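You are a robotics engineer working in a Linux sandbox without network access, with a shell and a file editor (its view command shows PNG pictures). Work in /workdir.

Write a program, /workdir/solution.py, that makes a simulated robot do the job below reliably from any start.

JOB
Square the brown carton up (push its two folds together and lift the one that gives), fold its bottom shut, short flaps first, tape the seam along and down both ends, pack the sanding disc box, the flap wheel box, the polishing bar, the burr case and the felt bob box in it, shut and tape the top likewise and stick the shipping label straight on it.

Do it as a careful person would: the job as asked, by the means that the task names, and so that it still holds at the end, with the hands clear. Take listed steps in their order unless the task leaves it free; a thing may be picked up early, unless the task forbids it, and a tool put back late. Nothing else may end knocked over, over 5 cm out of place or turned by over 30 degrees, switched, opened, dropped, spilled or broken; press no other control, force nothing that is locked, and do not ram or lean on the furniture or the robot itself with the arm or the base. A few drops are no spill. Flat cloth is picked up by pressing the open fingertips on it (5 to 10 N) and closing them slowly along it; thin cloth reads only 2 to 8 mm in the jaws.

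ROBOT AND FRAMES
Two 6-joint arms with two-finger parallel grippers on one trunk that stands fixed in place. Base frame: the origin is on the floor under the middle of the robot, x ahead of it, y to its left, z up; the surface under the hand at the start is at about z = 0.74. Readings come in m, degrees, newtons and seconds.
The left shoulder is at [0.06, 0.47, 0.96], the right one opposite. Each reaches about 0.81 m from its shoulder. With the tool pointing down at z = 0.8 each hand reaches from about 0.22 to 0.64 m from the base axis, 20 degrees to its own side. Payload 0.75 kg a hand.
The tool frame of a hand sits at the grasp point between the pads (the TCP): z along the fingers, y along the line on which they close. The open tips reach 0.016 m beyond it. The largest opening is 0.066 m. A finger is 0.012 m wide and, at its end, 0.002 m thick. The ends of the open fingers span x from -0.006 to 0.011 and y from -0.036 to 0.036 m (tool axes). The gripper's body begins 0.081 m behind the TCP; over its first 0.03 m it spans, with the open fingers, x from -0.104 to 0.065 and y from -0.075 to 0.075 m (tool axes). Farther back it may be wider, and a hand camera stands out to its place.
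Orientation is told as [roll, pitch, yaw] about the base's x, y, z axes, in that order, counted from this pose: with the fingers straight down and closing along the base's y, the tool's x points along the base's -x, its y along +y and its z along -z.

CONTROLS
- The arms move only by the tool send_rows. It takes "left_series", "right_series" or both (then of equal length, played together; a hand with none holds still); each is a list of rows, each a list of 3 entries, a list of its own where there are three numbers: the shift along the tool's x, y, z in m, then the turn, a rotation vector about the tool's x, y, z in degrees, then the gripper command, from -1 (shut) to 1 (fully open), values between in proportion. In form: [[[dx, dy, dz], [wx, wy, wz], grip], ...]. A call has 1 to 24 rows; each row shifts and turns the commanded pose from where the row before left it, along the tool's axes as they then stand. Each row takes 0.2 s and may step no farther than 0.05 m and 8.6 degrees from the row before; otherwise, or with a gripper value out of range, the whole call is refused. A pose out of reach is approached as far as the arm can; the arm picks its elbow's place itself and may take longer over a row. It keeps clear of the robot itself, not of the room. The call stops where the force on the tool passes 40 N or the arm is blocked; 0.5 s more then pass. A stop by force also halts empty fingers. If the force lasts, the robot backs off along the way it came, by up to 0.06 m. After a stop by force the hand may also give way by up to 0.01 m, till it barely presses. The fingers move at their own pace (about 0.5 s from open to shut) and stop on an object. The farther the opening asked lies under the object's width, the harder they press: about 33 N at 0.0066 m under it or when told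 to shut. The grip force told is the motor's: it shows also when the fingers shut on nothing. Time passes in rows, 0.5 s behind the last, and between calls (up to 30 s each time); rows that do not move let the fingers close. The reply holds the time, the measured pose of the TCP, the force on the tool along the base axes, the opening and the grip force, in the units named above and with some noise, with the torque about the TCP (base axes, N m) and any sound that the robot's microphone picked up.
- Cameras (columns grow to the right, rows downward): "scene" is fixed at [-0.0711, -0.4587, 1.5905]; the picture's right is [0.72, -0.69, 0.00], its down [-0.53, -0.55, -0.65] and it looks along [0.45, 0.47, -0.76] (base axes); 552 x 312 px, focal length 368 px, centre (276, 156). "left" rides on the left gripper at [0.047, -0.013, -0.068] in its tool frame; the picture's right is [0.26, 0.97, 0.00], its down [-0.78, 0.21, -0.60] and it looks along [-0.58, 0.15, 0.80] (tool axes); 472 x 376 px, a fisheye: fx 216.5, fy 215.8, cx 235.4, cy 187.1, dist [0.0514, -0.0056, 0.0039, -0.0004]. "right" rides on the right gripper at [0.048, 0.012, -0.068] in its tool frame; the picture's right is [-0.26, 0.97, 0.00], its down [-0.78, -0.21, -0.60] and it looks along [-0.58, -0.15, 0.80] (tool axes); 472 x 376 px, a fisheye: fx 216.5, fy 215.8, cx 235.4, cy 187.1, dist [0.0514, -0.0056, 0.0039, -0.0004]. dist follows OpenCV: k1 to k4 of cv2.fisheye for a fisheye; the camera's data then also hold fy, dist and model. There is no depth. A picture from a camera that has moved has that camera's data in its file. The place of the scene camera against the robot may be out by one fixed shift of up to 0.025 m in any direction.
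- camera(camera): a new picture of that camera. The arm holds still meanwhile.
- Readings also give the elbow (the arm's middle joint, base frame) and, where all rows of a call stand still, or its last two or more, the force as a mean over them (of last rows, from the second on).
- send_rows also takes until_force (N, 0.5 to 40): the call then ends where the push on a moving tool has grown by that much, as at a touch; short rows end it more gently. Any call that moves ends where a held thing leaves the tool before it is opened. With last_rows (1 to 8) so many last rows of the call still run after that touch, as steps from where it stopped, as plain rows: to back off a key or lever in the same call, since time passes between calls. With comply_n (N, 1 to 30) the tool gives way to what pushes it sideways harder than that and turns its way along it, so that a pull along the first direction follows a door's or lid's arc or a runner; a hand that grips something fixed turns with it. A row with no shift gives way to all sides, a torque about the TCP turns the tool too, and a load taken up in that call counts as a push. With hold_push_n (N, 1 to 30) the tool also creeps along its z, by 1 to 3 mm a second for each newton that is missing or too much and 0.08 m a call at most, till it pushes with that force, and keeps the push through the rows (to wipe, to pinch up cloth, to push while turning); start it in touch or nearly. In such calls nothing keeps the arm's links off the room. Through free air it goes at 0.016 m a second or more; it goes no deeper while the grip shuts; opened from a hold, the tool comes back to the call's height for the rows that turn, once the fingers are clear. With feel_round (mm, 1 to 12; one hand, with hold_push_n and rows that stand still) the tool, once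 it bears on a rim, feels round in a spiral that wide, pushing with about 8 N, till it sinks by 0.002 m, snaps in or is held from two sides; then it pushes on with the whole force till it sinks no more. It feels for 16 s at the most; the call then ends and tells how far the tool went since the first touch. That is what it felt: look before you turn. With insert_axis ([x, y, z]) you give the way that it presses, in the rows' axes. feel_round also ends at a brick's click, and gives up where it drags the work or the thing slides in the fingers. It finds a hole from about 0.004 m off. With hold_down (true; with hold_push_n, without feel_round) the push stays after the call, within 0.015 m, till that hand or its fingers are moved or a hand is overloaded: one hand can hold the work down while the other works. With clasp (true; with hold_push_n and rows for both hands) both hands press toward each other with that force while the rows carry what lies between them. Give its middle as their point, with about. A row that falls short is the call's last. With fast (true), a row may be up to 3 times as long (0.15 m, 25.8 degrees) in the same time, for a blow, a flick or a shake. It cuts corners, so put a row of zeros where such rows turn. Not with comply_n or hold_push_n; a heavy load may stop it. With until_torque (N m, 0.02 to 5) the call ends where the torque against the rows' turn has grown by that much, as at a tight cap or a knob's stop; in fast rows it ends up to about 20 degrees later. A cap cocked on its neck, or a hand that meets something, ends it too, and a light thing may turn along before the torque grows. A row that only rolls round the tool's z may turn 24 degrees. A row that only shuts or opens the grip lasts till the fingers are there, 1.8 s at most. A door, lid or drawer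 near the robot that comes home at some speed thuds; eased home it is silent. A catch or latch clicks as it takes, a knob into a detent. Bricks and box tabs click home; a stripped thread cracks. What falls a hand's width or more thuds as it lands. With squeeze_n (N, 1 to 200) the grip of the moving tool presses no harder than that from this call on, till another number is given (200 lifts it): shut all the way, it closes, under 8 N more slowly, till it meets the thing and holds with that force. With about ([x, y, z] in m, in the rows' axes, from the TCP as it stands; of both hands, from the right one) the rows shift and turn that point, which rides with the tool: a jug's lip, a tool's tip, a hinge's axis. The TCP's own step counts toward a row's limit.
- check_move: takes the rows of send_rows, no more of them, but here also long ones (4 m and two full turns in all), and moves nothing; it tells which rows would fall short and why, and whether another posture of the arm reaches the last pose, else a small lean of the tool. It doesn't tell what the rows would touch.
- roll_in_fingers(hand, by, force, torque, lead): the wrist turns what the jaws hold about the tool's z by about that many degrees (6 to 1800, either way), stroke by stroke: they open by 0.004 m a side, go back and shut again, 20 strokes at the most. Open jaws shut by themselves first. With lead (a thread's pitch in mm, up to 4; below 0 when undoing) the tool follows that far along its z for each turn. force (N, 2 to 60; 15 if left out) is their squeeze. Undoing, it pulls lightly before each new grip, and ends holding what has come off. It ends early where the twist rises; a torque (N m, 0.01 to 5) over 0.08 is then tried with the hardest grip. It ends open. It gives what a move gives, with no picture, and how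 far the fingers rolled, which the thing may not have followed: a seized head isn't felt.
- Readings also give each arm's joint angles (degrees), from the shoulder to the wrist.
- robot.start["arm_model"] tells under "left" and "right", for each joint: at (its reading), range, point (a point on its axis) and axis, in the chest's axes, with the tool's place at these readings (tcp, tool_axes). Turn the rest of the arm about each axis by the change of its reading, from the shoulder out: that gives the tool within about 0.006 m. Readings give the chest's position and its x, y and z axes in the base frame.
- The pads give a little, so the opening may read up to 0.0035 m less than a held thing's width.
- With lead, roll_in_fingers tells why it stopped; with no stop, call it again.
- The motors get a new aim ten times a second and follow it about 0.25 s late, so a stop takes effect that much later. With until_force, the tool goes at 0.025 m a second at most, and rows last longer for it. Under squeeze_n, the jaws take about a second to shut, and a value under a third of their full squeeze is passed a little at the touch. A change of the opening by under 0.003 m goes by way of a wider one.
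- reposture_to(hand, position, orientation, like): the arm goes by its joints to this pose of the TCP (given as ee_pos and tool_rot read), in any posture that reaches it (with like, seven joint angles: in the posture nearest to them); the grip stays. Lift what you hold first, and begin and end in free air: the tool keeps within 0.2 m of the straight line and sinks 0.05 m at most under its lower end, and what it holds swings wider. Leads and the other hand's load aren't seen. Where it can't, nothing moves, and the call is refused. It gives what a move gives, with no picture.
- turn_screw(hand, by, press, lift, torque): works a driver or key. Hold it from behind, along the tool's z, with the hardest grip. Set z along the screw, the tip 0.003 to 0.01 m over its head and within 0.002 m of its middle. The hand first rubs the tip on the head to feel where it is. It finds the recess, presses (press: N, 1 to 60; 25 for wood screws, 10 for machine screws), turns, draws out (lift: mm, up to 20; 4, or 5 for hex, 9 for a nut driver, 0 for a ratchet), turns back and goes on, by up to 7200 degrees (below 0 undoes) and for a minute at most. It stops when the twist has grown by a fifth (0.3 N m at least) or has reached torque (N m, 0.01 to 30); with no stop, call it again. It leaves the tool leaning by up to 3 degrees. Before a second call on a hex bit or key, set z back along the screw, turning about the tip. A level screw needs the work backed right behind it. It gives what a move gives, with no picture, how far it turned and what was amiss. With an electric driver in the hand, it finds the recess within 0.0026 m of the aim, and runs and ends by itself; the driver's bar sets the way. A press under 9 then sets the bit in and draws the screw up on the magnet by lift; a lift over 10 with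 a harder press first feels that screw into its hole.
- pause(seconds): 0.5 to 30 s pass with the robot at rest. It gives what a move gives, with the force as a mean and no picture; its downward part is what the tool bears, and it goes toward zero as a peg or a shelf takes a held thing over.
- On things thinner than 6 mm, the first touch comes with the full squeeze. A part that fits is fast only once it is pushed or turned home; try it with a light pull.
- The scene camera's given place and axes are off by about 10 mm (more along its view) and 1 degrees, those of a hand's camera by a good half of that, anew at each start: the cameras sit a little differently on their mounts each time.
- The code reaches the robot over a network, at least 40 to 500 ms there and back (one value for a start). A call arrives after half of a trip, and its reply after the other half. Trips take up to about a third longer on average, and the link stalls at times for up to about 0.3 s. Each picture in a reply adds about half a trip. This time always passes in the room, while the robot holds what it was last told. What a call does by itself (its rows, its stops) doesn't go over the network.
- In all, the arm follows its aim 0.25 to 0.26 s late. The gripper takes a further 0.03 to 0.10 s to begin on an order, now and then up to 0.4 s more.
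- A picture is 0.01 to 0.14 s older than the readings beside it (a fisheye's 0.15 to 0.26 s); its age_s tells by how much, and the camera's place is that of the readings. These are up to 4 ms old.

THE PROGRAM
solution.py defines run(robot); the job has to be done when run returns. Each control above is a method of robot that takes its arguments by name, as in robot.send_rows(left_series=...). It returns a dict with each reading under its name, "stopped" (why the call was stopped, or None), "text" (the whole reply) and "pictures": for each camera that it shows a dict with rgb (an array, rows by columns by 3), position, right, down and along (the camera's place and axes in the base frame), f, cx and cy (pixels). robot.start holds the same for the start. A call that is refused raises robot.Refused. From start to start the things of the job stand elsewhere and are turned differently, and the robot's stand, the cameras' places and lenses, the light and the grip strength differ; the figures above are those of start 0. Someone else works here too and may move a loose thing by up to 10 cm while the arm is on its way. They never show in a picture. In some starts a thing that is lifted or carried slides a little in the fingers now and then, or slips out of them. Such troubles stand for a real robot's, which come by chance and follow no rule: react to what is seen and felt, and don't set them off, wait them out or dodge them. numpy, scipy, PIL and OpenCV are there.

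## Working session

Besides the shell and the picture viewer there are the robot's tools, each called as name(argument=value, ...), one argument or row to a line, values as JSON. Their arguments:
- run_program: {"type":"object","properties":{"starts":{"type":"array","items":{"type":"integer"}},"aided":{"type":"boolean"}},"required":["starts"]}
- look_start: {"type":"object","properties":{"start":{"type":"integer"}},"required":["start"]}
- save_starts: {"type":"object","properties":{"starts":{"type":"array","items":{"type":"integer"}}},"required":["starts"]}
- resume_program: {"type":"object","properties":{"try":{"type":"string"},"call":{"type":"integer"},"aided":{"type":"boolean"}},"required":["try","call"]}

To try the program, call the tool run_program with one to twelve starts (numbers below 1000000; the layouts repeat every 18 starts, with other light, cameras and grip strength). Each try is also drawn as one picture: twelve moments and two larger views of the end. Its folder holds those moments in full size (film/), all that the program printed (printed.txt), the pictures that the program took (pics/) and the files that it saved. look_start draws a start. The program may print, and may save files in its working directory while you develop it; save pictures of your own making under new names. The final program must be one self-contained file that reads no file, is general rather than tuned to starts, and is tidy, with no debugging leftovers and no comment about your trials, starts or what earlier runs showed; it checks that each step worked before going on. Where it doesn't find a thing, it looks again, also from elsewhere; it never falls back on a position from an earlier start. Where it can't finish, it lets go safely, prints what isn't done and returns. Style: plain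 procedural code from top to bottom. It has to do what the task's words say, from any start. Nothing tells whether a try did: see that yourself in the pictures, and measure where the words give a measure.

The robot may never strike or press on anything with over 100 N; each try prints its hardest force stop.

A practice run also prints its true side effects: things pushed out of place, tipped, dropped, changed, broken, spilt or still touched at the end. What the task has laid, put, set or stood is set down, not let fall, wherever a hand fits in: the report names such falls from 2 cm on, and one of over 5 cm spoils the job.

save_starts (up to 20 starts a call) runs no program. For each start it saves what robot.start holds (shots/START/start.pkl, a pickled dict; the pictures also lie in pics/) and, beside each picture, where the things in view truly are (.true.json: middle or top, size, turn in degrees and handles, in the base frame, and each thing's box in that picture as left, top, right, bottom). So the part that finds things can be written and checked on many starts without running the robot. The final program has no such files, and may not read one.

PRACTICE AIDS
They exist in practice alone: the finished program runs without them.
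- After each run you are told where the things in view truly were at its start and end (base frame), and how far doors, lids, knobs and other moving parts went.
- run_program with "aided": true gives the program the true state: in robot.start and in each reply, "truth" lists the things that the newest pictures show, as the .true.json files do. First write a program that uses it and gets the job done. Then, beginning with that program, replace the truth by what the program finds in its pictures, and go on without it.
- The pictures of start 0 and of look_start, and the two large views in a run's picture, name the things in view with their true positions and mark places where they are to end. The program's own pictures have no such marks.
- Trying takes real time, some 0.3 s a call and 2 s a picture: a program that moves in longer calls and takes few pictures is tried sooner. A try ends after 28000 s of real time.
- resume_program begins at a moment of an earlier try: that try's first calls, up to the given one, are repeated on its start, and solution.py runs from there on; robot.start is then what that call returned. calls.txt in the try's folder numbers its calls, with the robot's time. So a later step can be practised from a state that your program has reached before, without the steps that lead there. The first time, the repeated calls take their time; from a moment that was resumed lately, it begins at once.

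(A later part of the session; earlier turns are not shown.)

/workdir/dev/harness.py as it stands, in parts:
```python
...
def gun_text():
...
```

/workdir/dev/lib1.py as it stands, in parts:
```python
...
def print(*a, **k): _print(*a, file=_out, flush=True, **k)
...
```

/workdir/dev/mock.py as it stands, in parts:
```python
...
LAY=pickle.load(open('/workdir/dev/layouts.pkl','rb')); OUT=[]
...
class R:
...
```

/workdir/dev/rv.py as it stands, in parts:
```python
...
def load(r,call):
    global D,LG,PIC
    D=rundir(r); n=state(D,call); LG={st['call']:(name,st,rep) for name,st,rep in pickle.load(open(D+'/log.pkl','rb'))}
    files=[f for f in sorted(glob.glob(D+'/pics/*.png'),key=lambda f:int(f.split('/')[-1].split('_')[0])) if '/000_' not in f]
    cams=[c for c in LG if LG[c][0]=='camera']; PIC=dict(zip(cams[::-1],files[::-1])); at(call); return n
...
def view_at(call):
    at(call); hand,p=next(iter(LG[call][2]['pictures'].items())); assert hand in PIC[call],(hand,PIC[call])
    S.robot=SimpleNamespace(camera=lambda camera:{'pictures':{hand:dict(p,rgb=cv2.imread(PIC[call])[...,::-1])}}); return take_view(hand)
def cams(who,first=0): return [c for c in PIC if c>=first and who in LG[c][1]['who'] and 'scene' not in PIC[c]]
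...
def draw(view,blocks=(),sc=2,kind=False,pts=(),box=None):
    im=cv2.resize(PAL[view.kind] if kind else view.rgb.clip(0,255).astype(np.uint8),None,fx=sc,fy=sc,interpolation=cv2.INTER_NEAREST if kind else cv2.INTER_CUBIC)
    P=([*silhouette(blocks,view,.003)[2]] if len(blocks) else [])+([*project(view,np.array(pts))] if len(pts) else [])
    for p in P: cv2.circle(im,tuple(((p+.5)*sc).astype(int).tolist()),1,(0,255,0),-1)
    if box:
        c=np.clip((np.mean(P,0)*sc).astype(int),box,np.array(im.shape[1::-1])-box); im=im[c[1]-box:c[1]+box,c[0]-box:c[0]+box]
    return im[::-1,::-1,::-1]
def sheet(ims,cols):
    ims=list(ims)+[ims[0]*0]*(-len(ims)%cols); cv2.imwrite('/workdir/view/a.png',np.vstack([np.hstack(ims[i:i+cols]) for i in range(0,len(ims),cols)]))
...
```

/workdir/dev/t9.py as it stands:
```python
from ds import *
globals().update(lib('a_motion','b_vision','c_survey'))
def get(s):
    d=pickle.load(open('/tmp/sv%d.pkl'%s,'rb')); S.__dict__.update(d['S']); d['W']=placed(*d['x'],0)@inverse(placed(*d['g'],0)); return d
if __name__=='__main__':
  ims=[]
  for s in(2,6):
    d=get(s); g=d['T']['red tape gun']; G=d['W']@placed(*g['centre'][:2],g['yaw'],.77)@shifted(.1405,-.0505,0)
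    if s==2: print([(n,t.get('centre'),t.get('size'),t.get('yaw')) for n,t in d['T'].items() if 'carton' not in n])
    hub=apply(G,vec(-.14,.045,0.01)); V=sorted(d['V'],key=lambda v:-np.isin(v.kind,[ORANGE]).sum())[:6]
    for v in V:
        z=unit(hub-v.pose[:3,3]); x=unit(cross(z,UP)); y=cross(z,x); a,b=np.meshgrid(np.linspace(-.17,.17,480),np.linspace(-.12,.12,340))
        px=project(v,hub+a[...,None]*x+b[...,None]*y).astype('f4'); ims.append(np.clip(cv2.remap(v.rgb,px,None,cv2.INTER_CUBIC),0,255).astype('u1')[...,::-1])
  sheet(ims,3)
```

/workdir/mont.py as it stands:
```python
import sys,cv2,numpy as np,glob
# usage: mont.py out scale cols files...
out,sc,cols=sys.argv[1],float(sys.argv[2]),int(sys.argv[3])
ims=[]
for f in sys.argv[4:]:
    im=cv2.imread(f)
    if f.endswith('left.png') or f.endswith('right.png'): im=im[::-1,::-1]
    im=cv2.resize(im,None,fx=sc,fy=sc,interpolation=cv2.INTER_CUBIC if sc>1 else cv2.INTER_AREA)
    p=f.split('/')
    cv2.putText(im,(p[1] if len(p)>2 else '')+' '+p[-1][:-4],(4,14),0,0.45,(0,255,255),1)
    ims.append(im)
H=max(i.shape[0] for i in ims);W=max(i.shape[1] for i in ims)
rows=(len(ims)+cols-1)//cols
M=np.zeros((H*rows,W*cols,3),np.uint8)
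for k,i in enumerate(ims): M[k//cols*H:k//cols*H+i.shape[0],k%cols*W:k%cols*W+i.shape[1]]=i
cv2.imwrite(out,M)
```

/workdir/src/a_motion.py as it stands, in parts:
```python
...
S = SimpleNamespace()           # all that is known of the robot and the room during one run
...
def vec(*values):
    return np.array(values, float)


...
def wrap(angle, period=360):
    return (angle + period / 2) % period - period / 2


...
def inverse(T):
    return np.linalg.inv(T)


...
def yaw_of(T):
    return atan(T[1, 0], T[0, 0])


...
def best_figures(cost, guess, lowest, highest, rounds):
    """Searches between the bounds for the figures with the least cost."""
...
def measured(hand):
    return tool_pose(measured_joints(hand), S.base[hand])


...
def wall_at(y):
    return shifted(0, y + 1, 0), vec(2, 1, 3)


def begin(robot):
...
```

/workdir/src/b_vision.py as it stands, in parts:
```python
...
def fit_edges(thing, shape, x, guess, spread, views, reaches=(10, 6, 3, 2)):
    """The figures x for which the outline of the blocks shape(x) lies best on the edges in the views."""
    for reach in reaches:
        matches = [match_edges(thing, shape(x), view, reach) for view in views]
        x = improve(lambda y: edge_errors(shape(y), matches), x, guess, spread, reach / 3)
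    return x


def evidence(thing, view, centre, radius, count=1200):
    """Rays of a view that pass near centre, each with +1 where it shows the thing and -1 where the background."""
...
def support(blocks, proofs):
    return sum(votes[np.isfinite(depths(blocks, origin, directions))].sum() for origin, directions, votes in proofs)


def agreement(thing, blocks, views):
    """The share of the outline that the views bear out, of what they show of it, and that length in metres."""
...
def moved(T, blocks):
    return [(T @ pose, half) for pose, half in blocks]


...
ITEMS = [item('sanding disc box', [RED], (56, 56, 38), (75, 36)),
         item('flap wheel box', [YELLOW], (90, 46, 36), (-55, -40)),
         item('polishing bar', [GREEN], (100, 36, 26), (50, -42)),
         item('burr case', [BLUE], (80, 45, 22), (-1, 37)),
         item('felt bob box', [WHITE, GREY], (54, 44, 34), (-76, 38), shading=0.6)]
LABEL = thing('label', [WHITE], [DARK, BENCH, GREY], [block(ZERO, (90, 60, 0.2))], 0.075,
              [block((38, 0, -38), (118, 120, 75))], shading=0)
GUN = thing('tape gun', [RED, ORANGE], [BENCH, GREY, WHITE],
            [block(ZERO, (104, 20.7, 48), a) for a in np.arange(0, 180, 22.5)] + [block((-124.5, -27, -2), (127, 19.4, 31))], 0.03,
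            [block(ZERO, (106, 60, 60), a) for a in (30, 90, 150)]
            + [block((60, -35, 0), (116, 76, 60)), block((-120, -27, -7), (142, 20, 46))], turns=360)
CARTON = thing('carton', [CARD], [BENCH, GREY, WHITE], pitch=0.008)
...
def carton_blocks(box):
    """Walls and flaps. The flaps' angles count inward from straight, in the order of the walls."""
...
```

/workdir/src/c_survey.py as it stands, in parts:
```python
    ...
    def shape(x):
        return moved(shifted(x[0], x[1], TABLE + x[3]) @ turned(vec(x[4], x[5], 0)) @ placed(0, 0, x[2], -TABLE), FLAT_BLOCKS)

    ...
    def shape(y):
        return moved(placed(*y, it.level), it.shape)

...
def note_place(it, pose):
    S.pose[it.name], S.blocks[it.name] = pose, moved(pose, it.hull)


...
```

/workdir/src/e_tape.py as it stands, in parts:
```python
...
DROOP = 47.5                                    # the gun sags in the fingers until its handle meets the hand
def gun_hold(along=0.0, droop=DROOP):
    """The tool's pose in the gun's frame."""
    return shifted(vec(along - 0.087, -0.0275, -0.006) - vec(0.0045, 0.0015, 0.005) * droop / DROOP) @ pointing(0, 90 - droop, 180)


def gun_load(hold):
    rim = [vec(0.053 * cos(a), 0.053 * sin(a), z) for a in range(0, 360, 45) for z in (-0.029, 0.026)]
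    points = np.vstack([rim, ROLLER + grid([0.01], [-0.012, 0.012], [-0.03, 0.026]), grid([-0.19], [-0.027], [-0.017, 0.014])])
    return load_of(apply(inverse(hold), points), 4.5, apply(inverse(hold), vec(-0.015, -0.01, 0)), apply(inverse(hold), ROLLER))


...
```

View /workdir/runs/052_start0/film.png

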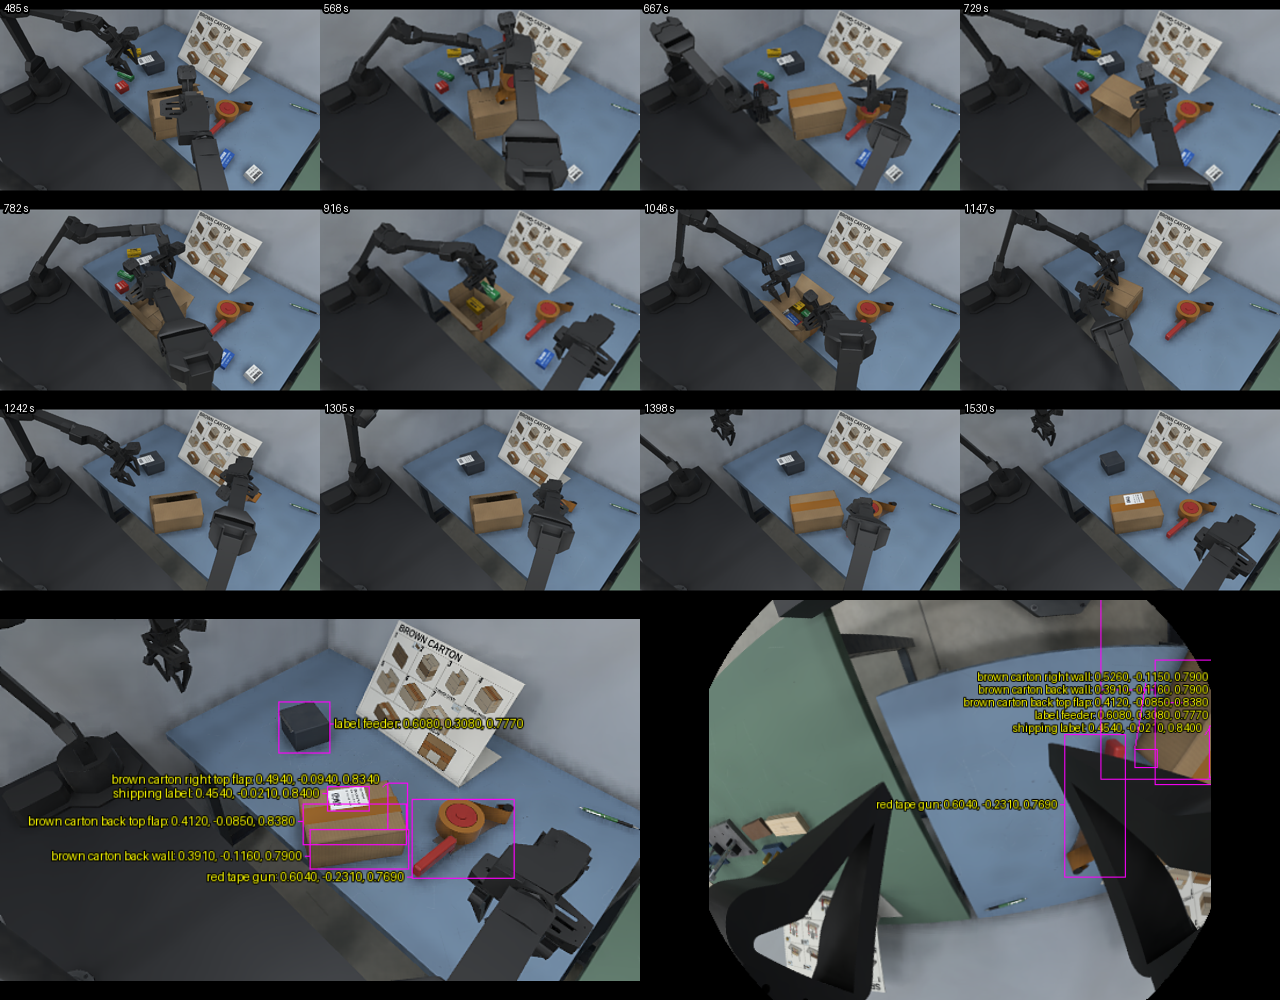

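```bash
cd /workdir; cat runs/052_start0/out.txt | cut -c1-190; ls runs/052_start0/pics | grep png | tr '\n' ' '
```

```text
236 t642 STEP 6 turning it top up
242 t668    move_carton l err[-1  0  0] F[0 5 1] w49.9 r err[-4 -1 -2] F[1 0 2] w49.9 |  
245 t682    move_carton l err[ 1  1 -2] F[ 6 -2 -3] w49.9 r err[-1 -1  0] F[ 5  3 -2] w49.9 | (435.0 13.0 820) yaw -80.3 tilt 180 wall 89.3 b[89 89 90 90] t[- 0 - 1] 
253 t696    agreement 0.99 1.45
253 t696  SEEN (430.1 12.3) yaw -80.1 wall 90 up[0 6 0 2] low[90 90 90 90] roll 90 cpu 6
253 t696  TRUE (435.0 12.0 818) yaw -80.3 tilt 180 wall 89.3 b[89 89 90 90] t[0 0 0 1]
259 t738    move_carton l err[ 0 -1  0] F[-2  2  3] w49.9 r err[1 0 1] F[-2 -3  3] w49.9 |  
261 t748    move_carton l err[-1  0  0] F[ 4 -2 -3] w49.9 r err[-1 -1 -1] F[ 4  2 -3] w49.9 | (369.0 1.0 790) yaw -90.6 tilt 90 wall 89.3 b[89 89? 90? 90?] t[0 0 0 1] 
269 t761    agreement 0.96 1.22
269 t761  SEEN (364.6 1.9) yaw -91.0 wall 91 up[0 6 5 0] low[90 90 90 90] roll 0 cpu 5
269 t761  TRUE (369.0 1.0 790) yaw -90.6 tilt 90 wall 89.3 b[89 89? 90? 90?] t[0 0 0 1]
269 t761 STEP 7 spreading the top flaps
271 t772    bend l err[ 1  1 -3] F[ 1 -1  2] w0.0 r err[1 0 0] F[1 0 3] w0.0 |  
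272 t777    bend l err[-6 -3 -7] F[ 2 -6  5] w0.0 r err[ 3 -3 -5] F[1 0 6] w0.0 | (367.0 0.5 790) yaw -91.7 tilt 90 wall 89.3 b[89? 89? 90 90] t[0 0 -80 -79] 
275 t781    bend l err[ 0  0 -2] F[-8  7 -2] w0.0 r err[1 0 1] F[ 0 -1 -3] w0.0 | (367.5 1.5 790) yaw -91.7 tilt 90 wall 89.3 b[89? 89? 90 90] t[0 0 -43 -42] 
279 t787    agreement 0.96 1.45
279 t787  SEEN (362.8 2.0) yaw -92.0 wall 91 up[  5   6 -43 -42] low[90 90 90 90] roll 0 cpu 7
279 t787  TRUE (367.5 1.5 790) yaw -91.7 tilt 90 wall 89.3 b[89 89 90? 90?] t[0 0 -43 -42?]
279 t787 STEP 8 packing the five things
282 t804    place sanding disc box [0.362 0.287 0.759] 85 err [-3.9  0.7  0. ] 0.3 tilt 0
284 t808    pack_item l err[ 0 -1 -1] F[ 2 -1  2] w66.1 |  
285 t809    pack_item l err[1 0 1] F[1 0 2] w66.1 |  
287 t813    pack_item l err[ 2 -1 -1] F[ 0  1 -4] w55.4 |  
289 t820    pack_item l err[-2 -1 -1] F[ 1 -2  0] w55.4 |  
290 t823    pack_item l err[ 0  1 -1] F[1 0 0] w55.4 | (367.5 1.5 790) yaw -91.7 tilt 90 wall 89.3 b[89 89 90 90] t[0 0 -43 -42] 
292 t828    pack_item l err[4 1 1] F[-1  1 -2] w63.5 | (367.0 1.5 790) yaw -91.7 tilt 90 wall 89.3 b[89 89 90 90] t[0 0 -43 -41] 
295 t835    place sanding disc box [ 0.326 -0.054  0.767] -92 err [-7.2 16.8  1. ] -1.0 tilt 0
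298 t839    agreement 0.94 1.51
298 t839  SEEN (362.7 2.2) yaw -92.1 wall 91 up[  5   7 -44 -42] low[90 90 90 90] roll 0 cpu 2
298 t839  TRUE (367.0 1.5 790) yaw -91.7 tilt 90 wall 89.3 b[89 89? 90? 90?] t[0 0 -43 -41]
302 t853    place flap wheel box [0.608 0.483 0.758] -36 err [-4.7  0.8  0. ] 0.2 tilt 0
304 t856    pack_item l err[-1  0 -1] F[-7  0  1] w63.5 |  
305 t858    pack_item l err[ 0  0 -1] F[-6 -1  1] w63.5 |  
307 t861    pack_item l err[0 0 1] F[-1  1 -3] w45.5 |  
310 t874    pack_item l err[-1  0  1] F[ 0 -2  2] w45.5 |  
311 t877    pack_item l err[ 0 -1  0] F[ 0 -2  1] w45.5 | (367.0 1.5 790) yaw -91.7 tilt 90 wall 89.3 b[89 89 90 90] t[0 0 -43 -41] 
313 t881    pack_item l err[-1 -1 -2] F[-1  1 -3] w53.4 | (367.0 1.5 790) yaw -91.7 tilt 90 wall 89.3 b[89 89 90 90] t[0 0 -43 -41] 
315 t884    place flap wheel box [0.394 0.056 0.766] -92 err [-9.5  1.1  1. ] -0.1 tilt 0
318 t888    agreement 0.94 1.50
318 t888  SEEN (362.6 2.1) yaw -92.0 wall 91 up[  6   7 -44 -42] low[90 90 90 90] roll 0 cpu 3
318 t888  TRUE (367.0 1.5 790) yaw -91.7 tilt 90 wall 89.3 b[89 89? 90? 90?] t[0 0 -43 -41]
322 t902    place polishing bar [0.438 0.353 0.753] -75 err [-4.1  0.9  0. ] 0.0 tilt 0
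324 t905    pack_item l err[-1  0 -1] F[2 0 1] w53.9 |  
325 t907    pack_item l err[0 0 0] F[-4  1  2] w53.9 |  
327 t910    pack_item l err[ 0 -1  0] F[-1  0 -5] w35.7 |  
329 t918    pack_item l err[ 0 -1 -3] F[ 2 -1  0] w35.7 |  
330 t921    pack_item l err[0 1 0] F[-1 -1  0] w35.7 | (367.0 1.5 790) yaw -91.7 tilt 90 wall 89.3 b[89 89 90 90] t[0 0 -43 -41] 
332 t925    pack_item l err[-1  1  3] F[ 0  1 -3] w42.6 | (367.0 1.5 790) yaw -91.7 tilt 90 wall 89.3 b[89 89 90 90] t[0 0 -43 -41] 
334 t931    place polishing bar [ 0.393 -0.027  0.761] -92 err [-11.8  21.3   1. ] -0.0 tilt 0
337 t935    agreement 0.97 1.55
337 t935  SEEN (362.3 1.9) yaw -92.2 wall 91 up[  3   7 -44 -42] low[90 90 90 90] roll 0 cpu 2
337 t935  TRUE (367.0 1.5 790) yaw -91.7 tilt 90 wall 89.3 b[89 89? 90? 90?] t[0 0 -43 -41]
340 t945    place burr case [ 0.418 -0.353  0.751] 5 err [-5.6  0.4  0. ] -0.0 tilt 0
342 t949    pack_item r err[0 0 0] F[-3  0  1] w62.9 |  
343 t950    pack_item r err[1 0 0] F[-3 -1  2] w62.9 |  
345 t954    pack_item r err[ 2 -2  1] F[ 0  0 -5] w44.4 |  
347 t962    pack_item r err[-2  0  0] F[0 2 0] w44.4 |  
348 t965    pack_item r err[ 1 -1  0] F[ 0 -1  0] w44.4 | (367.0 1.5 790) yaw -91.7 tilt 90 wall 89.3 b[89 89 90 90] t[0 0 -43 -41] 
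350 t969    pack_item r err[ 2 -1  0] F[ 0  0 -3] w52.5 | (367.0 1.5 790) yaw -91.7 tilt 90 wall 89.3 b[89 89 90 90] t[0 0 -43 -41] 
352 t972    place burr case [ 0.33  -0.003  0.759] -92 err [-0.6 -3.7  1. ] -0.2 tilt 0
355 t976    agreement 0.95 1.44
355 t976  SEEN (361.8 1.4) yaw -92.3 wall 91 up[  7   6 -44 -41] low[90 90 90 90] roll 0 cpu 2
355 t976  TRUE (367.0 1.5 790) yaw -91.7 tilt 90 wall 89.3 b[89 89 90? 90?] t[0 0 -43 -41?]
358 t987    place felt bob box [ 0.441 -0.469  0.757] -7 err [-5.4 -0.1  0. ] -0.1 tilt 0
360 t990    pack_item r err[ 0  0 -1] F[0 0 1] w62.1 |  
361 t992    pack_item r err[0 1 0] F[2 0 2] w62.1 |  
363 t996    pack_item r err[1 1 2] F[ 0  0 -4] w42.6 |  
366 t1005    pack_item r err[-4  1  1] F[1 1 2] w42.6 |  
367 t1008    pack_item r err[-1 -1 -1] F[-2 -3  2] w42.6 | (367.0 1.5 790) yaw -91.7 tilt 90 wall 89.3 b[89 89 90 90] t[0 0 -43 -41] 
369 t1013    pack_item r err[4 0 1] F[ 1  0 -2] w50.5 | (367.0 1.5 790) yaw -91.7 tilt 90 wall 89.3 b[89 89 90 90] t[0 0 -43 -41] 
372 t1020    place felt bob box [0.336 0.011 0.765] -92 err [  0.8 -64.2   1. ] 0.7 tilt 0
375 t1024    agreement 0.94 1.49
375 t1024  SEEN (362.2 2.0) yaw -92.1 wall 91 up[  7   6 -44 -42] low[90 90 90 90] roll 0 cpu 2
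375 t1024  TRUE (367.0 1.5 790) yaw -91.7 tilt 90 wall 89.3 b[89 89 90? 90?] t[0 0 -43 -41?]
375 t1024 STEP 9 folding the short top flaps
381 t1038    bend l err[-1  0  0] F[-4  3  2] w44.7 r err[2 0 0] F[-2 -2  0] w44.7 |  
383 t1045    bend l err[-5  1 -5] F[-2 -6 11] w44.7 r err[-4  2 -4] F[-1  8 13] w44.7 | (367.5 2.0 790) yaw -92.3 tilt 90 wall 89.3 b[89 89 90 90?] t[129 131 -43 -41] 
386 t1062    bend l err[ 0 -2  2] F[ 4 -2 -3] w44.7 r err[ 1  0 -1] F[ 4  3 -2] w44.7 | (367.5 2.0 790) yaw -92.3 tilt 90 wall 89.3 b[89 89 90? 90] t[77 79 -43 -41] 
393 t1070    agreement 0.97 1.24
393 t1070  SEEN (362.6 1.8) yaw -92.8 wall 91 up[ 90  82 -44 -42] low[90 90 90 90] roll 0 cpu 6
393 t1070  TRUE (367.5 2.0 790) yaw -92.3 tilt 90 wall 89.3 b[89 89 90? 90?] t[77 79 -43 -41]
393 t1070 STEP 10 folding the long top flaps
397 t1091    move_carton l err[ 1  1 -1] F[-4  2  2] w49.6 r err[ 1 -1 -1] F[-3 -2  2] w49.6 |  
399 t1099    move_carton l err[-1 -1  0] F[ 4 -2 -1] w49.6 r err[-1  0 -1] F[ 5  3 -4] w49.6 | (442.0 89.5 790) yaw -77.9 tilt 90 wall 89.3 b[89 89 90? 90?] t[77 79 -43 -41] 
405 t1108    agreement 0.96 1.55
405 t1108  SEEN (438.6 92.6) yaw -78.0 wall 91 up[ 91  82 -44 -42] low[90 90 90 90] roll 0 cpu 5
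405 t1108  TRUE (444.0 92.0 790) yaw -77.9 tilt 90 wall 89.3 b[89 89 90? 90?] t[77 79 -43 -41]
407 t1120    bend l err[-1 -1 -1] F[-7  7 -2] w39.7 |  
412 t1146    bend l err[ 1  1 -5] F[-1  1 12] w0.0 r err[ 2 -1 -3] F[ 1  1 18] w66.1 | (445.0 91.5 790) yaw -78.5 tilt 90 wall 89.3 b[89 89 90? 90?] t[90 90 90 90] 
415 t1162    bend l err[ 0  2 -1] F[-6  2  0] w0.0 r err[-1  0 -1] F[ 2  8 -1] w65.5 | (444.0 91.0 790) yaw -77.9 tilt 90 wall 89.3 b[89 89 90? 90?] t[87 87 53 53] 
418 t1167    agreement 0.84 1.19
421 t1173    agreement 0.90 1.51
421 t1173  SEEN (439.2 90.9) yaw -77.7 wall 91 up[91 90 92 56] low[90 90 90 90] roll 0 cpu 10
421 t1173  TRUE (444.0 91.0 790) yaw -77.9 tilt 90 wall 89.3 b[89? 89? 90? 90?] t[87 87 53 53]
421 t1173 STEP 11 taping the top
423 t1196    move_carton l err[-1  0 -1] F[2 0 1] w49.9 r err[-1 -1 -3] F[-4 -4  1] w49.6 |  
425 t1206    move_carton l err[1 0 4] F[ 2 -5 -1] w49.9 r err[1 2 2] F[-1  0 -2] w49.6 | (433.5 -52.0 790) yaw -34.0 tilt 90 wall 89.3 b[89? 89? 90? 90?] t[87 87 52 52] 
429 t1212    agreement 0.90 1.26
429 t1212  SEEN (428.5 -51.3) yaw -34.5 wall 92 up[91 81 56 59] low[90 90 90 90] roll 0 cpu 4
429 t1212  TRUE (433.5 -52.0 790) yaw -34.0 tilt 90 wall 89.3 b[89? 89? 90? 90?] t[87 87 52 52]
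431 t1220    place tape gun [ 0.624 -0.219  0.77 ] -1
434 t1228    place tape gun [ 0.623 -0.22   0.77 ] -1
436 t1231    take_gun r err[-2  3  0] F[1 1 2] w49.6 |  
437 t1232    take_gun r err[ 0  1 -1] F[-1 -1  2] w49.6 |  
439 t1239    take_gun r err[-1 -2 -7] F[ 0  1 -7] w22.0 | (433.5 -52.0 790) yaw -34.0 tilt 90 wall 89.3 b[89? 89? 90? 90?] t[87 87 52 52] 
441 t1242    take_gun r err[ 4 -1  5] F[ 0  1 -6] w21.7 | (433.5 -52.0 790) yaw -34.0 tilt 90 wall 89.3 b[89? 89? 90? 90?] t[87 87 52 52] roller[390 -14  42] meas[390 -15  39] aim[396  -6  9
449 t1263    put_gun_back r err[2 1 3] F[ 0 -1 -3] w21.7 |  roller[378 -20 -16] meas[386 -14  -4] aim[388 -10  10] lead 45 tilt 50 droop+3.2 pry-0.2 c[ 0  0 -8] M[-0.1  0.4 -0.1]
451 t1269    put_gun_back r err[2 2 4] F[-1 -1  1] w22.0 | (433.5 -52.0 790) yaw -34.0 tilt 90 wall 89.3 b[89? 89? 90? 90?] t[87 87 52 52] roller[376 -19 -33] meas[ 353  -34 -134] aim[ 354  
453 t1270    place tape gun [ 0.623 -0.22   0.77 ] -1
454 t1273    put_gun_back r err[-2  1 -6] F[ 1 -1 -3] w65.8 | (433.5 -52.0 790) yaw -34.0 tilt 90 wall 89.3 b[89? 89? 90? 90?] t[87 87 52 52] 
454 t1273 TROUBLE the tape gun does not sit in the hand as it should ['tape_seam', 'work_until', 'lay_tape', 'insist', 'take_gun']
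455 t1275    back_off l err[-2  2 -2] F[-5  6 -8] w65.8 | (433.5 -52.0 790) yaw -34.0 tilt 90 wall 89.3 b[89? 89? 90? 90?] t[87 87 52 52] 
457 t1279    back_off r err[ 1 -1 -5] F[ 0  1 -2] w65.8 | (433.5 -52.0 790) yaw -34.0 tilt 90 wall 89.3 b[89? 89? 90? 90?] t[87 87 52 52] 
461 t1286    place tape gun [ 0.625 -0.22   0.77 ] -2
464 t1294    place tape gun [ 0.625 -0.221  0.77 ] -2
466 t1297    take_gun r err[-2  0 -2] F[2 0 1] w49.9 |  
467 t1299    take_gun r err[-2  1  0] F[1 1 1] w49.9 |  
469 t1305    take_gun r err[-2 -1 -8] F[ 0  0 -7] w22.0 | (433.5 -52.0 790) yaw -34.0 tilt 90 wall 89.3 b[89? 89? 90? 90?] t[87 87 52 52] 
471 t1308    take_gun r err[ 3 -2  4] F[ 2  0 -7] w21.7 | (433.5 -52.0 790) yaw -34.0 tilt 90 wall 89.3 b[89? 89? 90? 90?] t[87 87 52 52] roller[390 -15  38] meas[390 -16  38] aim[396  -6  9
480 t1334    lay_tape l err[-1 -1 -1] F[ 1 -2  2] w65.8 r err[ 0 -2  2] F[ 0  0 -3] w21.7 |  roller[138  -4   9] meas[142  -6  15] aim[143   2  27] lead -5 tilt 0 droop+0.6 pry+0.4 c[ 6 -5  
481 t1334 heard rip, rip
482 t1340 heard rip, rip, rip
483 t1346 heard rip, rip
484 t1351 heard rip, rip
485 t1357 heard rip, rip
486 t1362 heard rip
488 t1373 heard snap
488 t1376    lay_tape l err[ 2  4 -1] F[ 0  1 -4] w39.7 r err[-1 -1  3] F[ 1  2 -6] w22.6 | (433.5 -52.0 790) yaw -34.0 tilt 90 wall 89.3 b[89? 89? 90? 90?] t[90 90 90 90] roller[-198    2  
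493 t1392    put_gun_back r err[-1 -1  1] F[ 0  0 -2] w22.6 |  roller[395 -32 -18] meas[386 -19  -8] aim[390 -12   5] lead 47 tilt 50 droop+2.4 pry-4.7 c[11 -5 -3] M[-0.   0.5 -0.1]
495 t1398    put_gun_back r err[1 1 3] F[ 1 -1  0] w22.3 | (433.5 -52.0 790) yaw -34.0 tilt 90 wall 89.3 b[89? 89? 90? 90?] t[90 90 90 90] roller[388 -20 -31] meas[ 354  -36 -135] aim[ 353  
497 t1399    place tape gun [ 0.625 -0.221  0.77 ] -2
498 t1401    put_gun_back r err[-4  2 -7] F[-1  1 -3] w66.1 | (433.5 -52.0 790) yaw -34.0 tilt 90 wall 89.3 b[89? 89? 90? 90?] t[90 90 90 90] 
501 t1407    agreement 0.81 1.22
504 t1414    agreement 0.92 1.38
504 t1414  SEEN (428.5 -51.5) yaw -34.9 wall 91 up[90 90 95 85] low[90 90 90 90] roll 0 cpu 9
504 t1414  TRUE (433.5 -52.0 790) yaw -34.0 tilt 90 wall 89.3 b[89? 89? 90? 90?] t[90 90 90 90]
506 t1423 STEP 12 sticking the label on
509 t1431    place label [0.567 0.321 0.815] -19
513 t1442    stick_label l err[0 0 1] F[-2  2  2] w25.8 |  
515 t1450    stick_label l err[1 0 3] F[ 4 -1 -4] w0.0 | (433.5 -52.0 790) yaw -34.0 tilt 90 wall 89.3 b[89? 89? 90? 90] t[90 90 90 90] 
521 t1462    stick_label l err[-2 -1  0] F[0 0 3] w0.0 |  
526 t1489    stick_label l err[-2  2  3] F[ 1 -2 -2] w9.9 r err[ 0 -1  3] F[-1  1 -3] w0.0 | (433.0 -52.0 790) yaw -34.0 tilt 90 wall 89.3 b[89? 89? 90? 90] t[90 90 90 90] 
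532 t1497    agreement 0.75 0.94
535 t1504    agreement 0.81 1.24
538 t1514    agreement 0.85 1.16
538 t1514  SEEN (428.8 -51.4) yaw -34.3 wall 91 up[91 90 96 87] low[90 90 90 90] roll 0 cpu 16
538 t1514  TRUE (433.0 -52.0 790) yaw -34.0 tilt 90 wall 89.3 b[89? 89? 90? 90?] t[90 90 90 90]
541 t1529 END ok cpu 156
282_right.png 293_scene.png 299_left.png 300_right.png 310_scene.png 316_left.png 317_right.png 321_scene.png 324_scene.png 326_left.png 327_right.png 330_left.png 344_left.png 346_left.png 347_right.png 351_left.png 365_left.png 367_left.png 368_right.png 372_left.png 385_left.png 387_left.png 388_right.png 391_right.png 404_right.png 406_left.png 407_right.png 410_right.png 425_right.png 427_left.png 428_right.png 437_scene.png 440_scene.png 445_left.png 446_right.png 453_scene.png 457_left.png 458_right.png 466_scene.png 470_left.png 471_right.png 473_left.png 474_right.png 479_scene.png 481_left.png 482_right.png 484_right.png 487_right.png 493_scene.png 495_scene.png 500_left.png 505_scene.png 514_right.png 517_right.png 523_scene.png 525_scene.png 530_left.png 542_scene.png 549_scene.png 553_left.png 554_right.png 556_left.png 557_right.png 559_right.png 562_left.png 569_scene.png 572_right.png 580_scene.png 584_left.png 585_right.png 587_left.png 588_right.png 590_left.png 591_right.png 593_right.png 
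```

```bash
cd /workdir && P=runs/052_start0/pics; python mont.py view/a.png 1.3 3 $P/593_right.png $P/590_left.png $P/591_right.png $P/572_right.png $P/559_right.png $P/425_right.png
```

```text
(no output)
```

View /workdir/view/a.png

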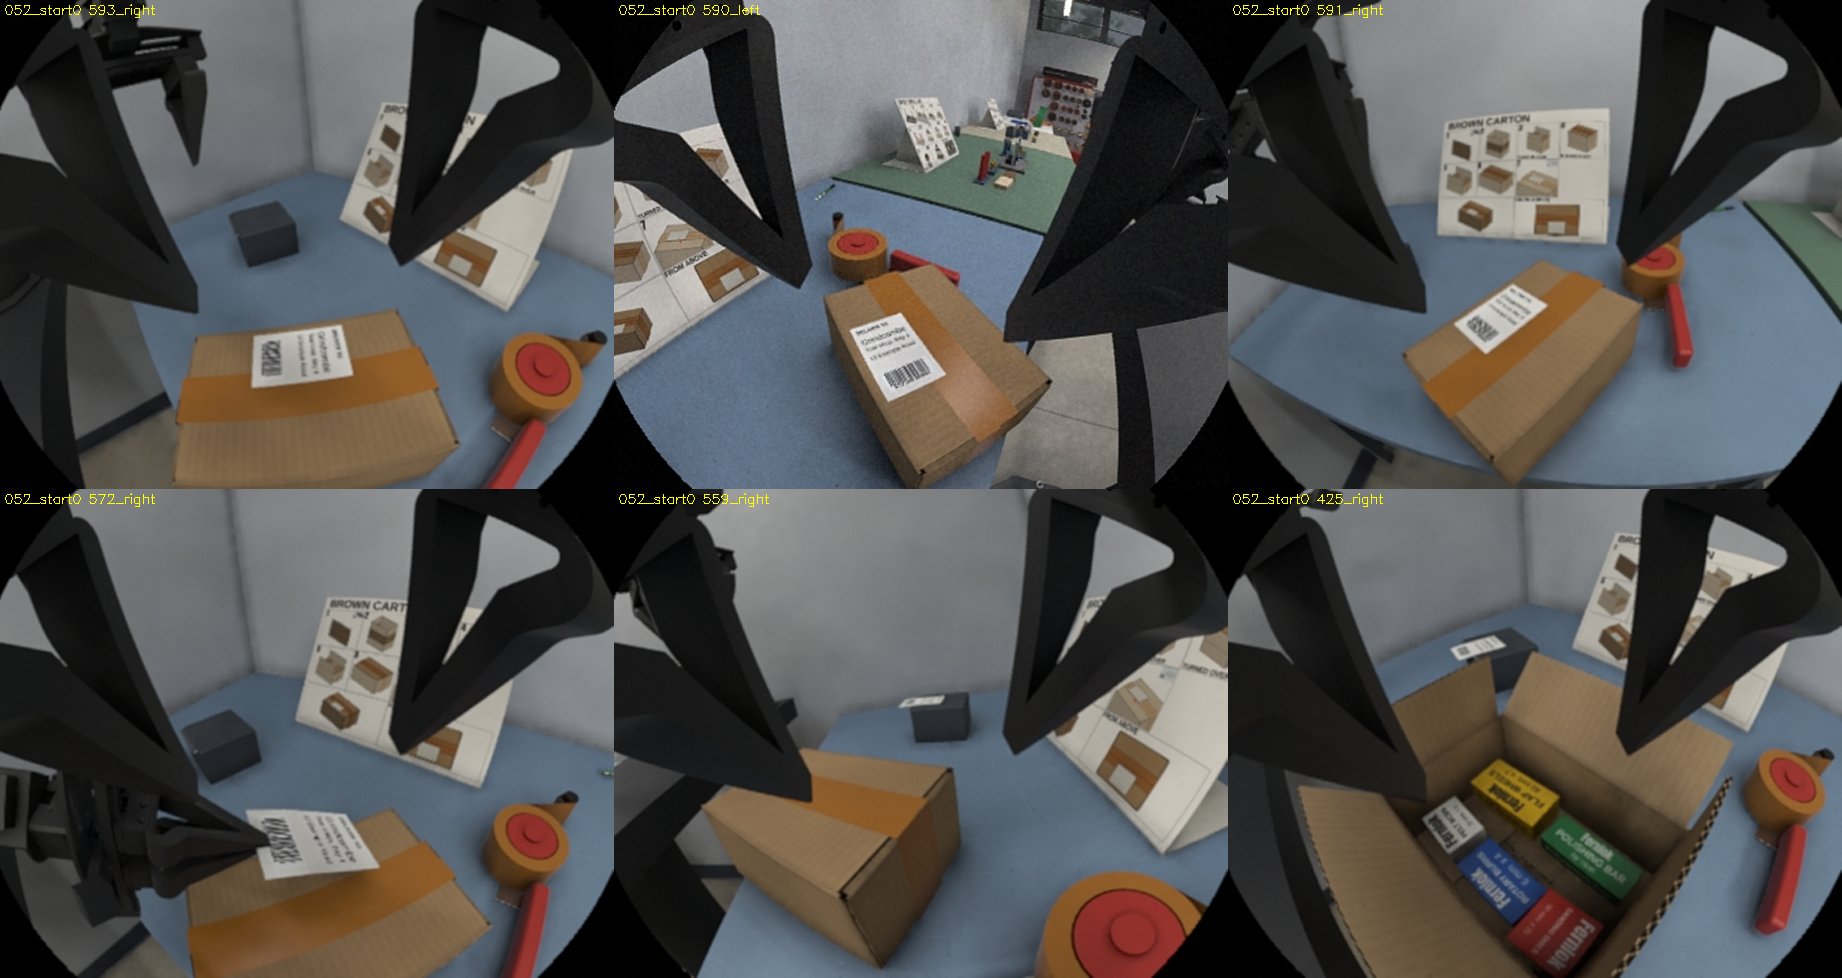

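```bash
cd /workdir && cat > dev/v1.py <<'E'
load('52_0',441); ims=[]
for c in cams('take_gun'):
    if 'left' not in PIC[c]: continue
    v=view_at(c); shape=lambda x: moved(measured('right') @ inverse(gun_hold(*x)), GUN.shape)
    x=guess=vec(0,DROOP); proofs=[evidence(GUN,v,shape(x)[0][0][:3,3],.15)]
    x,_=best_figures(lambda y:-support(shape(y),proofs),x,[-.02,0],[.02,90],8); x0=x
    x=fit_edges(GUN,shape,x,guess,vec(.002,3),[v],(5,3,2)); print(c,x0,x,agreement(GUN,shape(x),[v])); S.load['right']=gun_load(gun_hold()); print(gun_text())
    ims+=[draw(v,shape(x),1),draw(v,shape(x),1,True)]
load('52_0',538)
for c in cams('see_carton',527)[:4]:
    v=view_at(c); print(c,agreement(CARTON,carton_blocks(S.box),[v])); ims+=[draw(v,carton_blocks(S.box),1),draw(v,carton_blocks(S.box),1,True)]
sheet(ims,4)
E
python dev/rv.py dev/v1.py
```

```text
477 [-0.    47.396] [-0.001 48.46 ] (np.float64(0.9315068493150684), np.float64(0.34))
roller[203  35 413] meas[205  36 415] aim[207  22 453] lead 84 tilt 86 droop+0.4 pry+0.1 c[-2  0 -1] M[0.  0.3 0.1]
447 [ 0.003 55.476] [ 0.002 54.617] (np.float64(0.5925925925925926), np.float64(0.24))
roller[203  34 401] meas[208  35 416] aim[209  21 456] lead 81 tilt 83 droop+3.1 pry+0.4 c[-3  1 -8] M[-0.1  0.4 -0. ]
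538 (np.float64(0.797979797979798), np.float64(0.632))
537 (np.float64(0.9295774647887324), np.float64(0.528))
535 (np.float64(0.8316831683168316), np.float64(0.672))
534 (np.float64(0.8505747126436781), np.float64(0.592))
```

View /workdir/view/a.png

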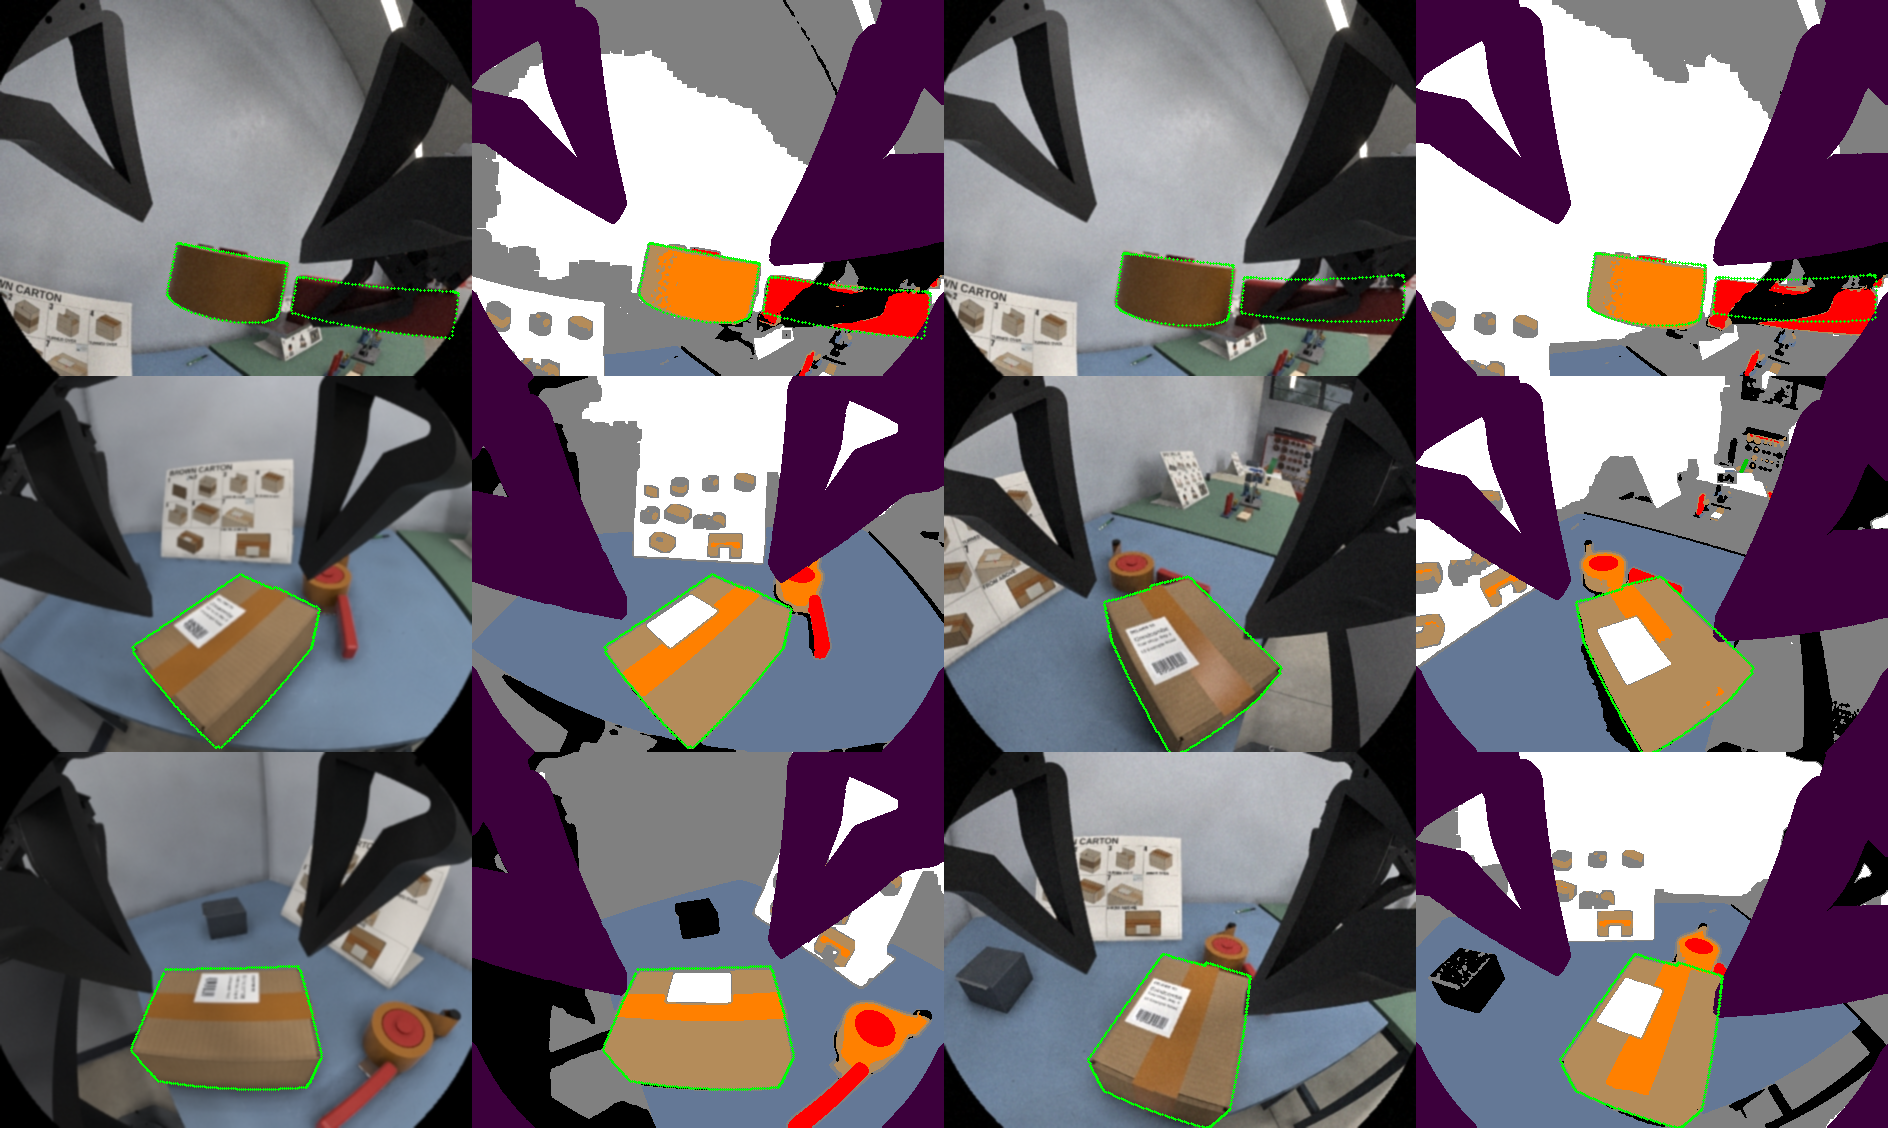

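```bash
cd /workdir && cat dev/explain.py dev/mklay.py && cat > dev/p1.py <<'E'
import sys; sys.argv=['x']; __name__='m'
exec(open('/workdir/dev/mock.py').read())
def setup(s):
    r=R(); r.start=pickle.load(open(f'/workdir/shots/{s}/start.pkl','rb')); begin(r); S.packed=[]; L=LAY[s]
    del S.blocks['unseen']; S.edge=L['edge']; S.blocks['leaflet']=L['leaflet']
    for it in [GUN,LABEL]+ITEMS: note_place(it,L[it.name])
    S.blocks['wall']=[wall_at(L.get('wall',.62))]; return L
E
python - <<'E'
exec(open('/workdir/dev/p1.py').read())
for s in range(18):
    L=setup(s); print(s,'edge %.2f'%S.edge,' '.join('%s(%.2f %.2f %d)'%(it.name[:3],*L[it.name][:2,3],wrap(yaw_of(L[it.name]),it.turns)) for it in ITEMS+[GUN,LABEL]))
E
```

```text
def explain(traces, blocks, loads, T=np.eye(4)):
    out, bodies = [], []
    names = {id(b): n[:6] for n, bs in [('robot', ROBOT_PARTS), *S.blocks.items()] for b in bs}
    for hand, (poses, _, openings) in traces.items():
        Q = postures(hand, T @ poses); bodies.append(body(hand, Q, openings, loads.get(hand, load_of()))); h = hand[0]; n = len(Q)
        M = np.minimum(Q - LOWEST, HIGHEST - Q) / EASE
        out += [(M[:, j].min(), '%s.q%d(%d)@%d/%d' % (h, j + 1, Q[M[:, j].argmin(), j], M[:, j].argmin(), n)) for j in range(6)]
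        out.append(((np.abs(Q[:, 4]).min() - STRAIGHT) / 10, '%s.straight@%d/%d' % (h, np.abs(Q[:, 4]).argmin(), n)))
        G = (gaps(*bodies[-1], blocks) - .002) / .012
        out += [(G[:, j].min(), '%s.%s@%d/%d' % (h, names.get(id(b), 'b%d' % j), G[:, j].argmin(), n)) for j, b in enumerate(blocks)]
        if n > 1: D = np.abs(np.diff(Q, axis=0)).max(1); out.append(((80 - D.max()) / 25, '%s.jump@%d/%d' % (h, D.argmax(), n)))
        out.append(((bodies[-1][0][:, len(FINGERS):len(FINGERS) + len(HAND_BODY), 2].min() - TABLE - .003) / .006, h + '.table'))
    if len(bodies) == 2: g = gap_between(*bodies) / .012; out.append((g.min(), 'hands@%d/%d' % (g.argmin(), n)))
    return sorted(out)
from t9 import *
LAY={}
for s in range(18):
    T={}
    for n in glob.glob('../shots/*'):
        if int(n.split('/')[-1])%18==s:
            for f in glob.glob(n+'/pics/*.true.json'): T.update({t['name']:t for t in json.load(open(f))['things']})
    if s<12:
        d=get(s); S.blocks={}; map_bench(d['V']); T=d['T']; L=dict(edge=S.edge,leaflet=S.blocks['leaflet'],flat=d['g'])
    else:
        x,y={12:(.68,.0),13:(.64,.07),14:(.63,.02),15:(.62,.06),16:(.62,.0),17:(.69,.03)}[s]
        L=dict(edge=x-.46,leaflet=[(placed(x+.095,y,0),vec(.11,.23,.275))])
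        try: L['flat']=flat_truth(T)
        except KeyError: L['flat']=vec(*{15:(.35,.07,-115),16:(.43,.04,-75)}[s])
    for it in [GUN,LABEL]+ITEMS:
        t=[t for n,t in T.items() if n.endswith(it.name)]
        t=t[0] if t else dict(centre={12:(.52,-.21),14:(.39,-.26),17:(.5,-.24)}[s],yaw=0)
        L[it.name]=placed(*t['centre'][:2],t['yaw']+90*(it is LABEL),it.level)@shifted(vec(.0355,.0105,0)*(it is GUN))
    LAY[s]=L
pickle.dump(LAY,open('layouts.pkl','wb'))
0 edge 0.31 san(0.37 0.29 85) fla(0.61 0.48 -36) pol(0.44 0.35 -75) bur(0.42 -0.35 5) fel(0.45 -0.47 -7) tap(0.63 -0.21 0) lab(0.57 0.32 -18)
1 edge 0.31 san(0.36 0.27 -67) fla(0.41 0.46 -9) pol(0.52 0.42 80) bur(0.49 -0.42 83) fel(0.60 -0.39 -30) tap(0.55 -0.25 0) lab(0.62 0.34 0)
2 edge 0.31 san(0.70 0.21 58) fla(0.51 0.41 34) pol(0.51 0.30 -40) bur(0.38 -0.45 40) fel(0.56 -0.44 -24) tap(0.55 -0.25 0) lab(0.62 0.34 0)
3 edge 0.21 san(0.61 0.22 14) fla(0.39 0.43 79) pol(0.41 0.29 74) bur(0.43 -0.40 -46) fel(0.30 -0.42 -90) tap(0.51 -0.21 11) lab(0.55 0.39 -30)
4 edge 0.26 san(0.63 0.22 -54) fla(0.42 0.46 -2) pol(0.56 0.30 -2) bur(0.48 -0.42 -56) fel(0.36 -0.40 -36) tap(0.59 -0.18 16) lab(0.59 0.43 -5)
5 edge 0.18 san(0.22 0.33 63) fla(0.33 0.39 84) pol(0.24 0.57 87) bur(0.42 -0.35 5) fel(0.22 -0.39 -86) tap(0.46 -0.18 2) lab(0.48 0.36 -15)
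6 edge 0.22 san(0.37 0.54 -63) fla(0.26 0.33 -87) pol(0.36 0.39 -43) bur(0.30 -0.40 -89) fel(0.44 -0.33 76) tap(0.54 -0.20 3) lab(0.58 0.29 -1)
7 edge 0.21 san(0.38 0.29 72) fla(0.37 0.42 -6) pol(0.59 0.16 66) bur(0.39 -0.42 13) fel(0.34 -0.50 -13) tap(0.52 -0.24 -4) lab(0.55 0.32 31)
8 edge 0.31 san(0.42 0.32 57) fla(0.44 0.50 57) pol(0.54 0.34 -34) bur(0.43 -0.42 3) fel(0.59 -0.44 32) tap(0.64 -0.27 7) lab(0.65 0.29 -34)
9 edge 0.22 san(0.35 0.43 -76) fla(0.29 0.52 9) pol(0.41 0.56 -49) bur(0.32 -0.32 -84) fel(0.43 -0.34 -28) tap(0.49 -0.14 8) lab(0.52 0.49 13)
10 edge 0.17 san(0.36 0.31 42) fla(0.25 0.45 44) pol(0.56 0.14 10) bur(0.28 -0.48 35) fel(0.39 -0.41 -14) tap(0.40 -0.25 0) lab(0.47 0.34 0)
11 edge 0.22 san(0.40 0.35 22) fla(0.29 0.28 -76) pol(0.31 0.50 -10) bur(0.33 -0.46 -59) fel(0.42 -0.44 44) tap(0.45 -0.25 0) lab(0.52 0.34 0)
12 edge 0.22 san(0.26 0.37 -70) fla(0.33 0.50 -11) pol(0.47 0.37 -19) bur(0.44 -0.33 -27) fel(0.44 -0.45 -76) tap(0.56 -0.20 0) lab(0.60 0.33 10)
13 edge 0.18 san(0.24 0.52 -47) fla(0.35 0.53 -36) pol(0.56 0.23 -50) bur(0.27 -0.39 -66) fel(0.38 -0.37 -19) tap(0.40 -0.20 0) lab(0.47 0.40 0)
14 edge 0.17 san(0.41 0.46 -44) fla(0.30 0.47 5) pol(0.29 0.36 -20) bur(0.42 -0.42 -4) fel(0.30 -0.48 -67) tap(0.43 -0.25 0) lab(0.47 0.34 0)
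15 edge 0.16 san(0.36 0.54 -1) fla(0.43 0.37 -82) pol(0.30 0.38 18) bur(0.28 -0.33 38) fel(0.44 -0.35 40) tap(0.39 -0.19 -2) lab(0.55 0.38 -10)
16 edge 0.16 san(0.26 0.32 -74) fla(0.26 0.44 68) pol(0.36 0.49 -63) bur(0.24 -0.41 30) fel(0.44 -0.40 -22) tap(0.42 -0.22 -5) lab(0.39 0.33 -4)
17 edge 0.23 san(0.36 0.49 -22) fla(0.30 0.26 2) pol(0.44 0.36 40) bur(0.40 -0.45 -83) fel(0.50 -0.43 75) tap(0.54 -0.23 0) lab(0.55 0.30 14)
```

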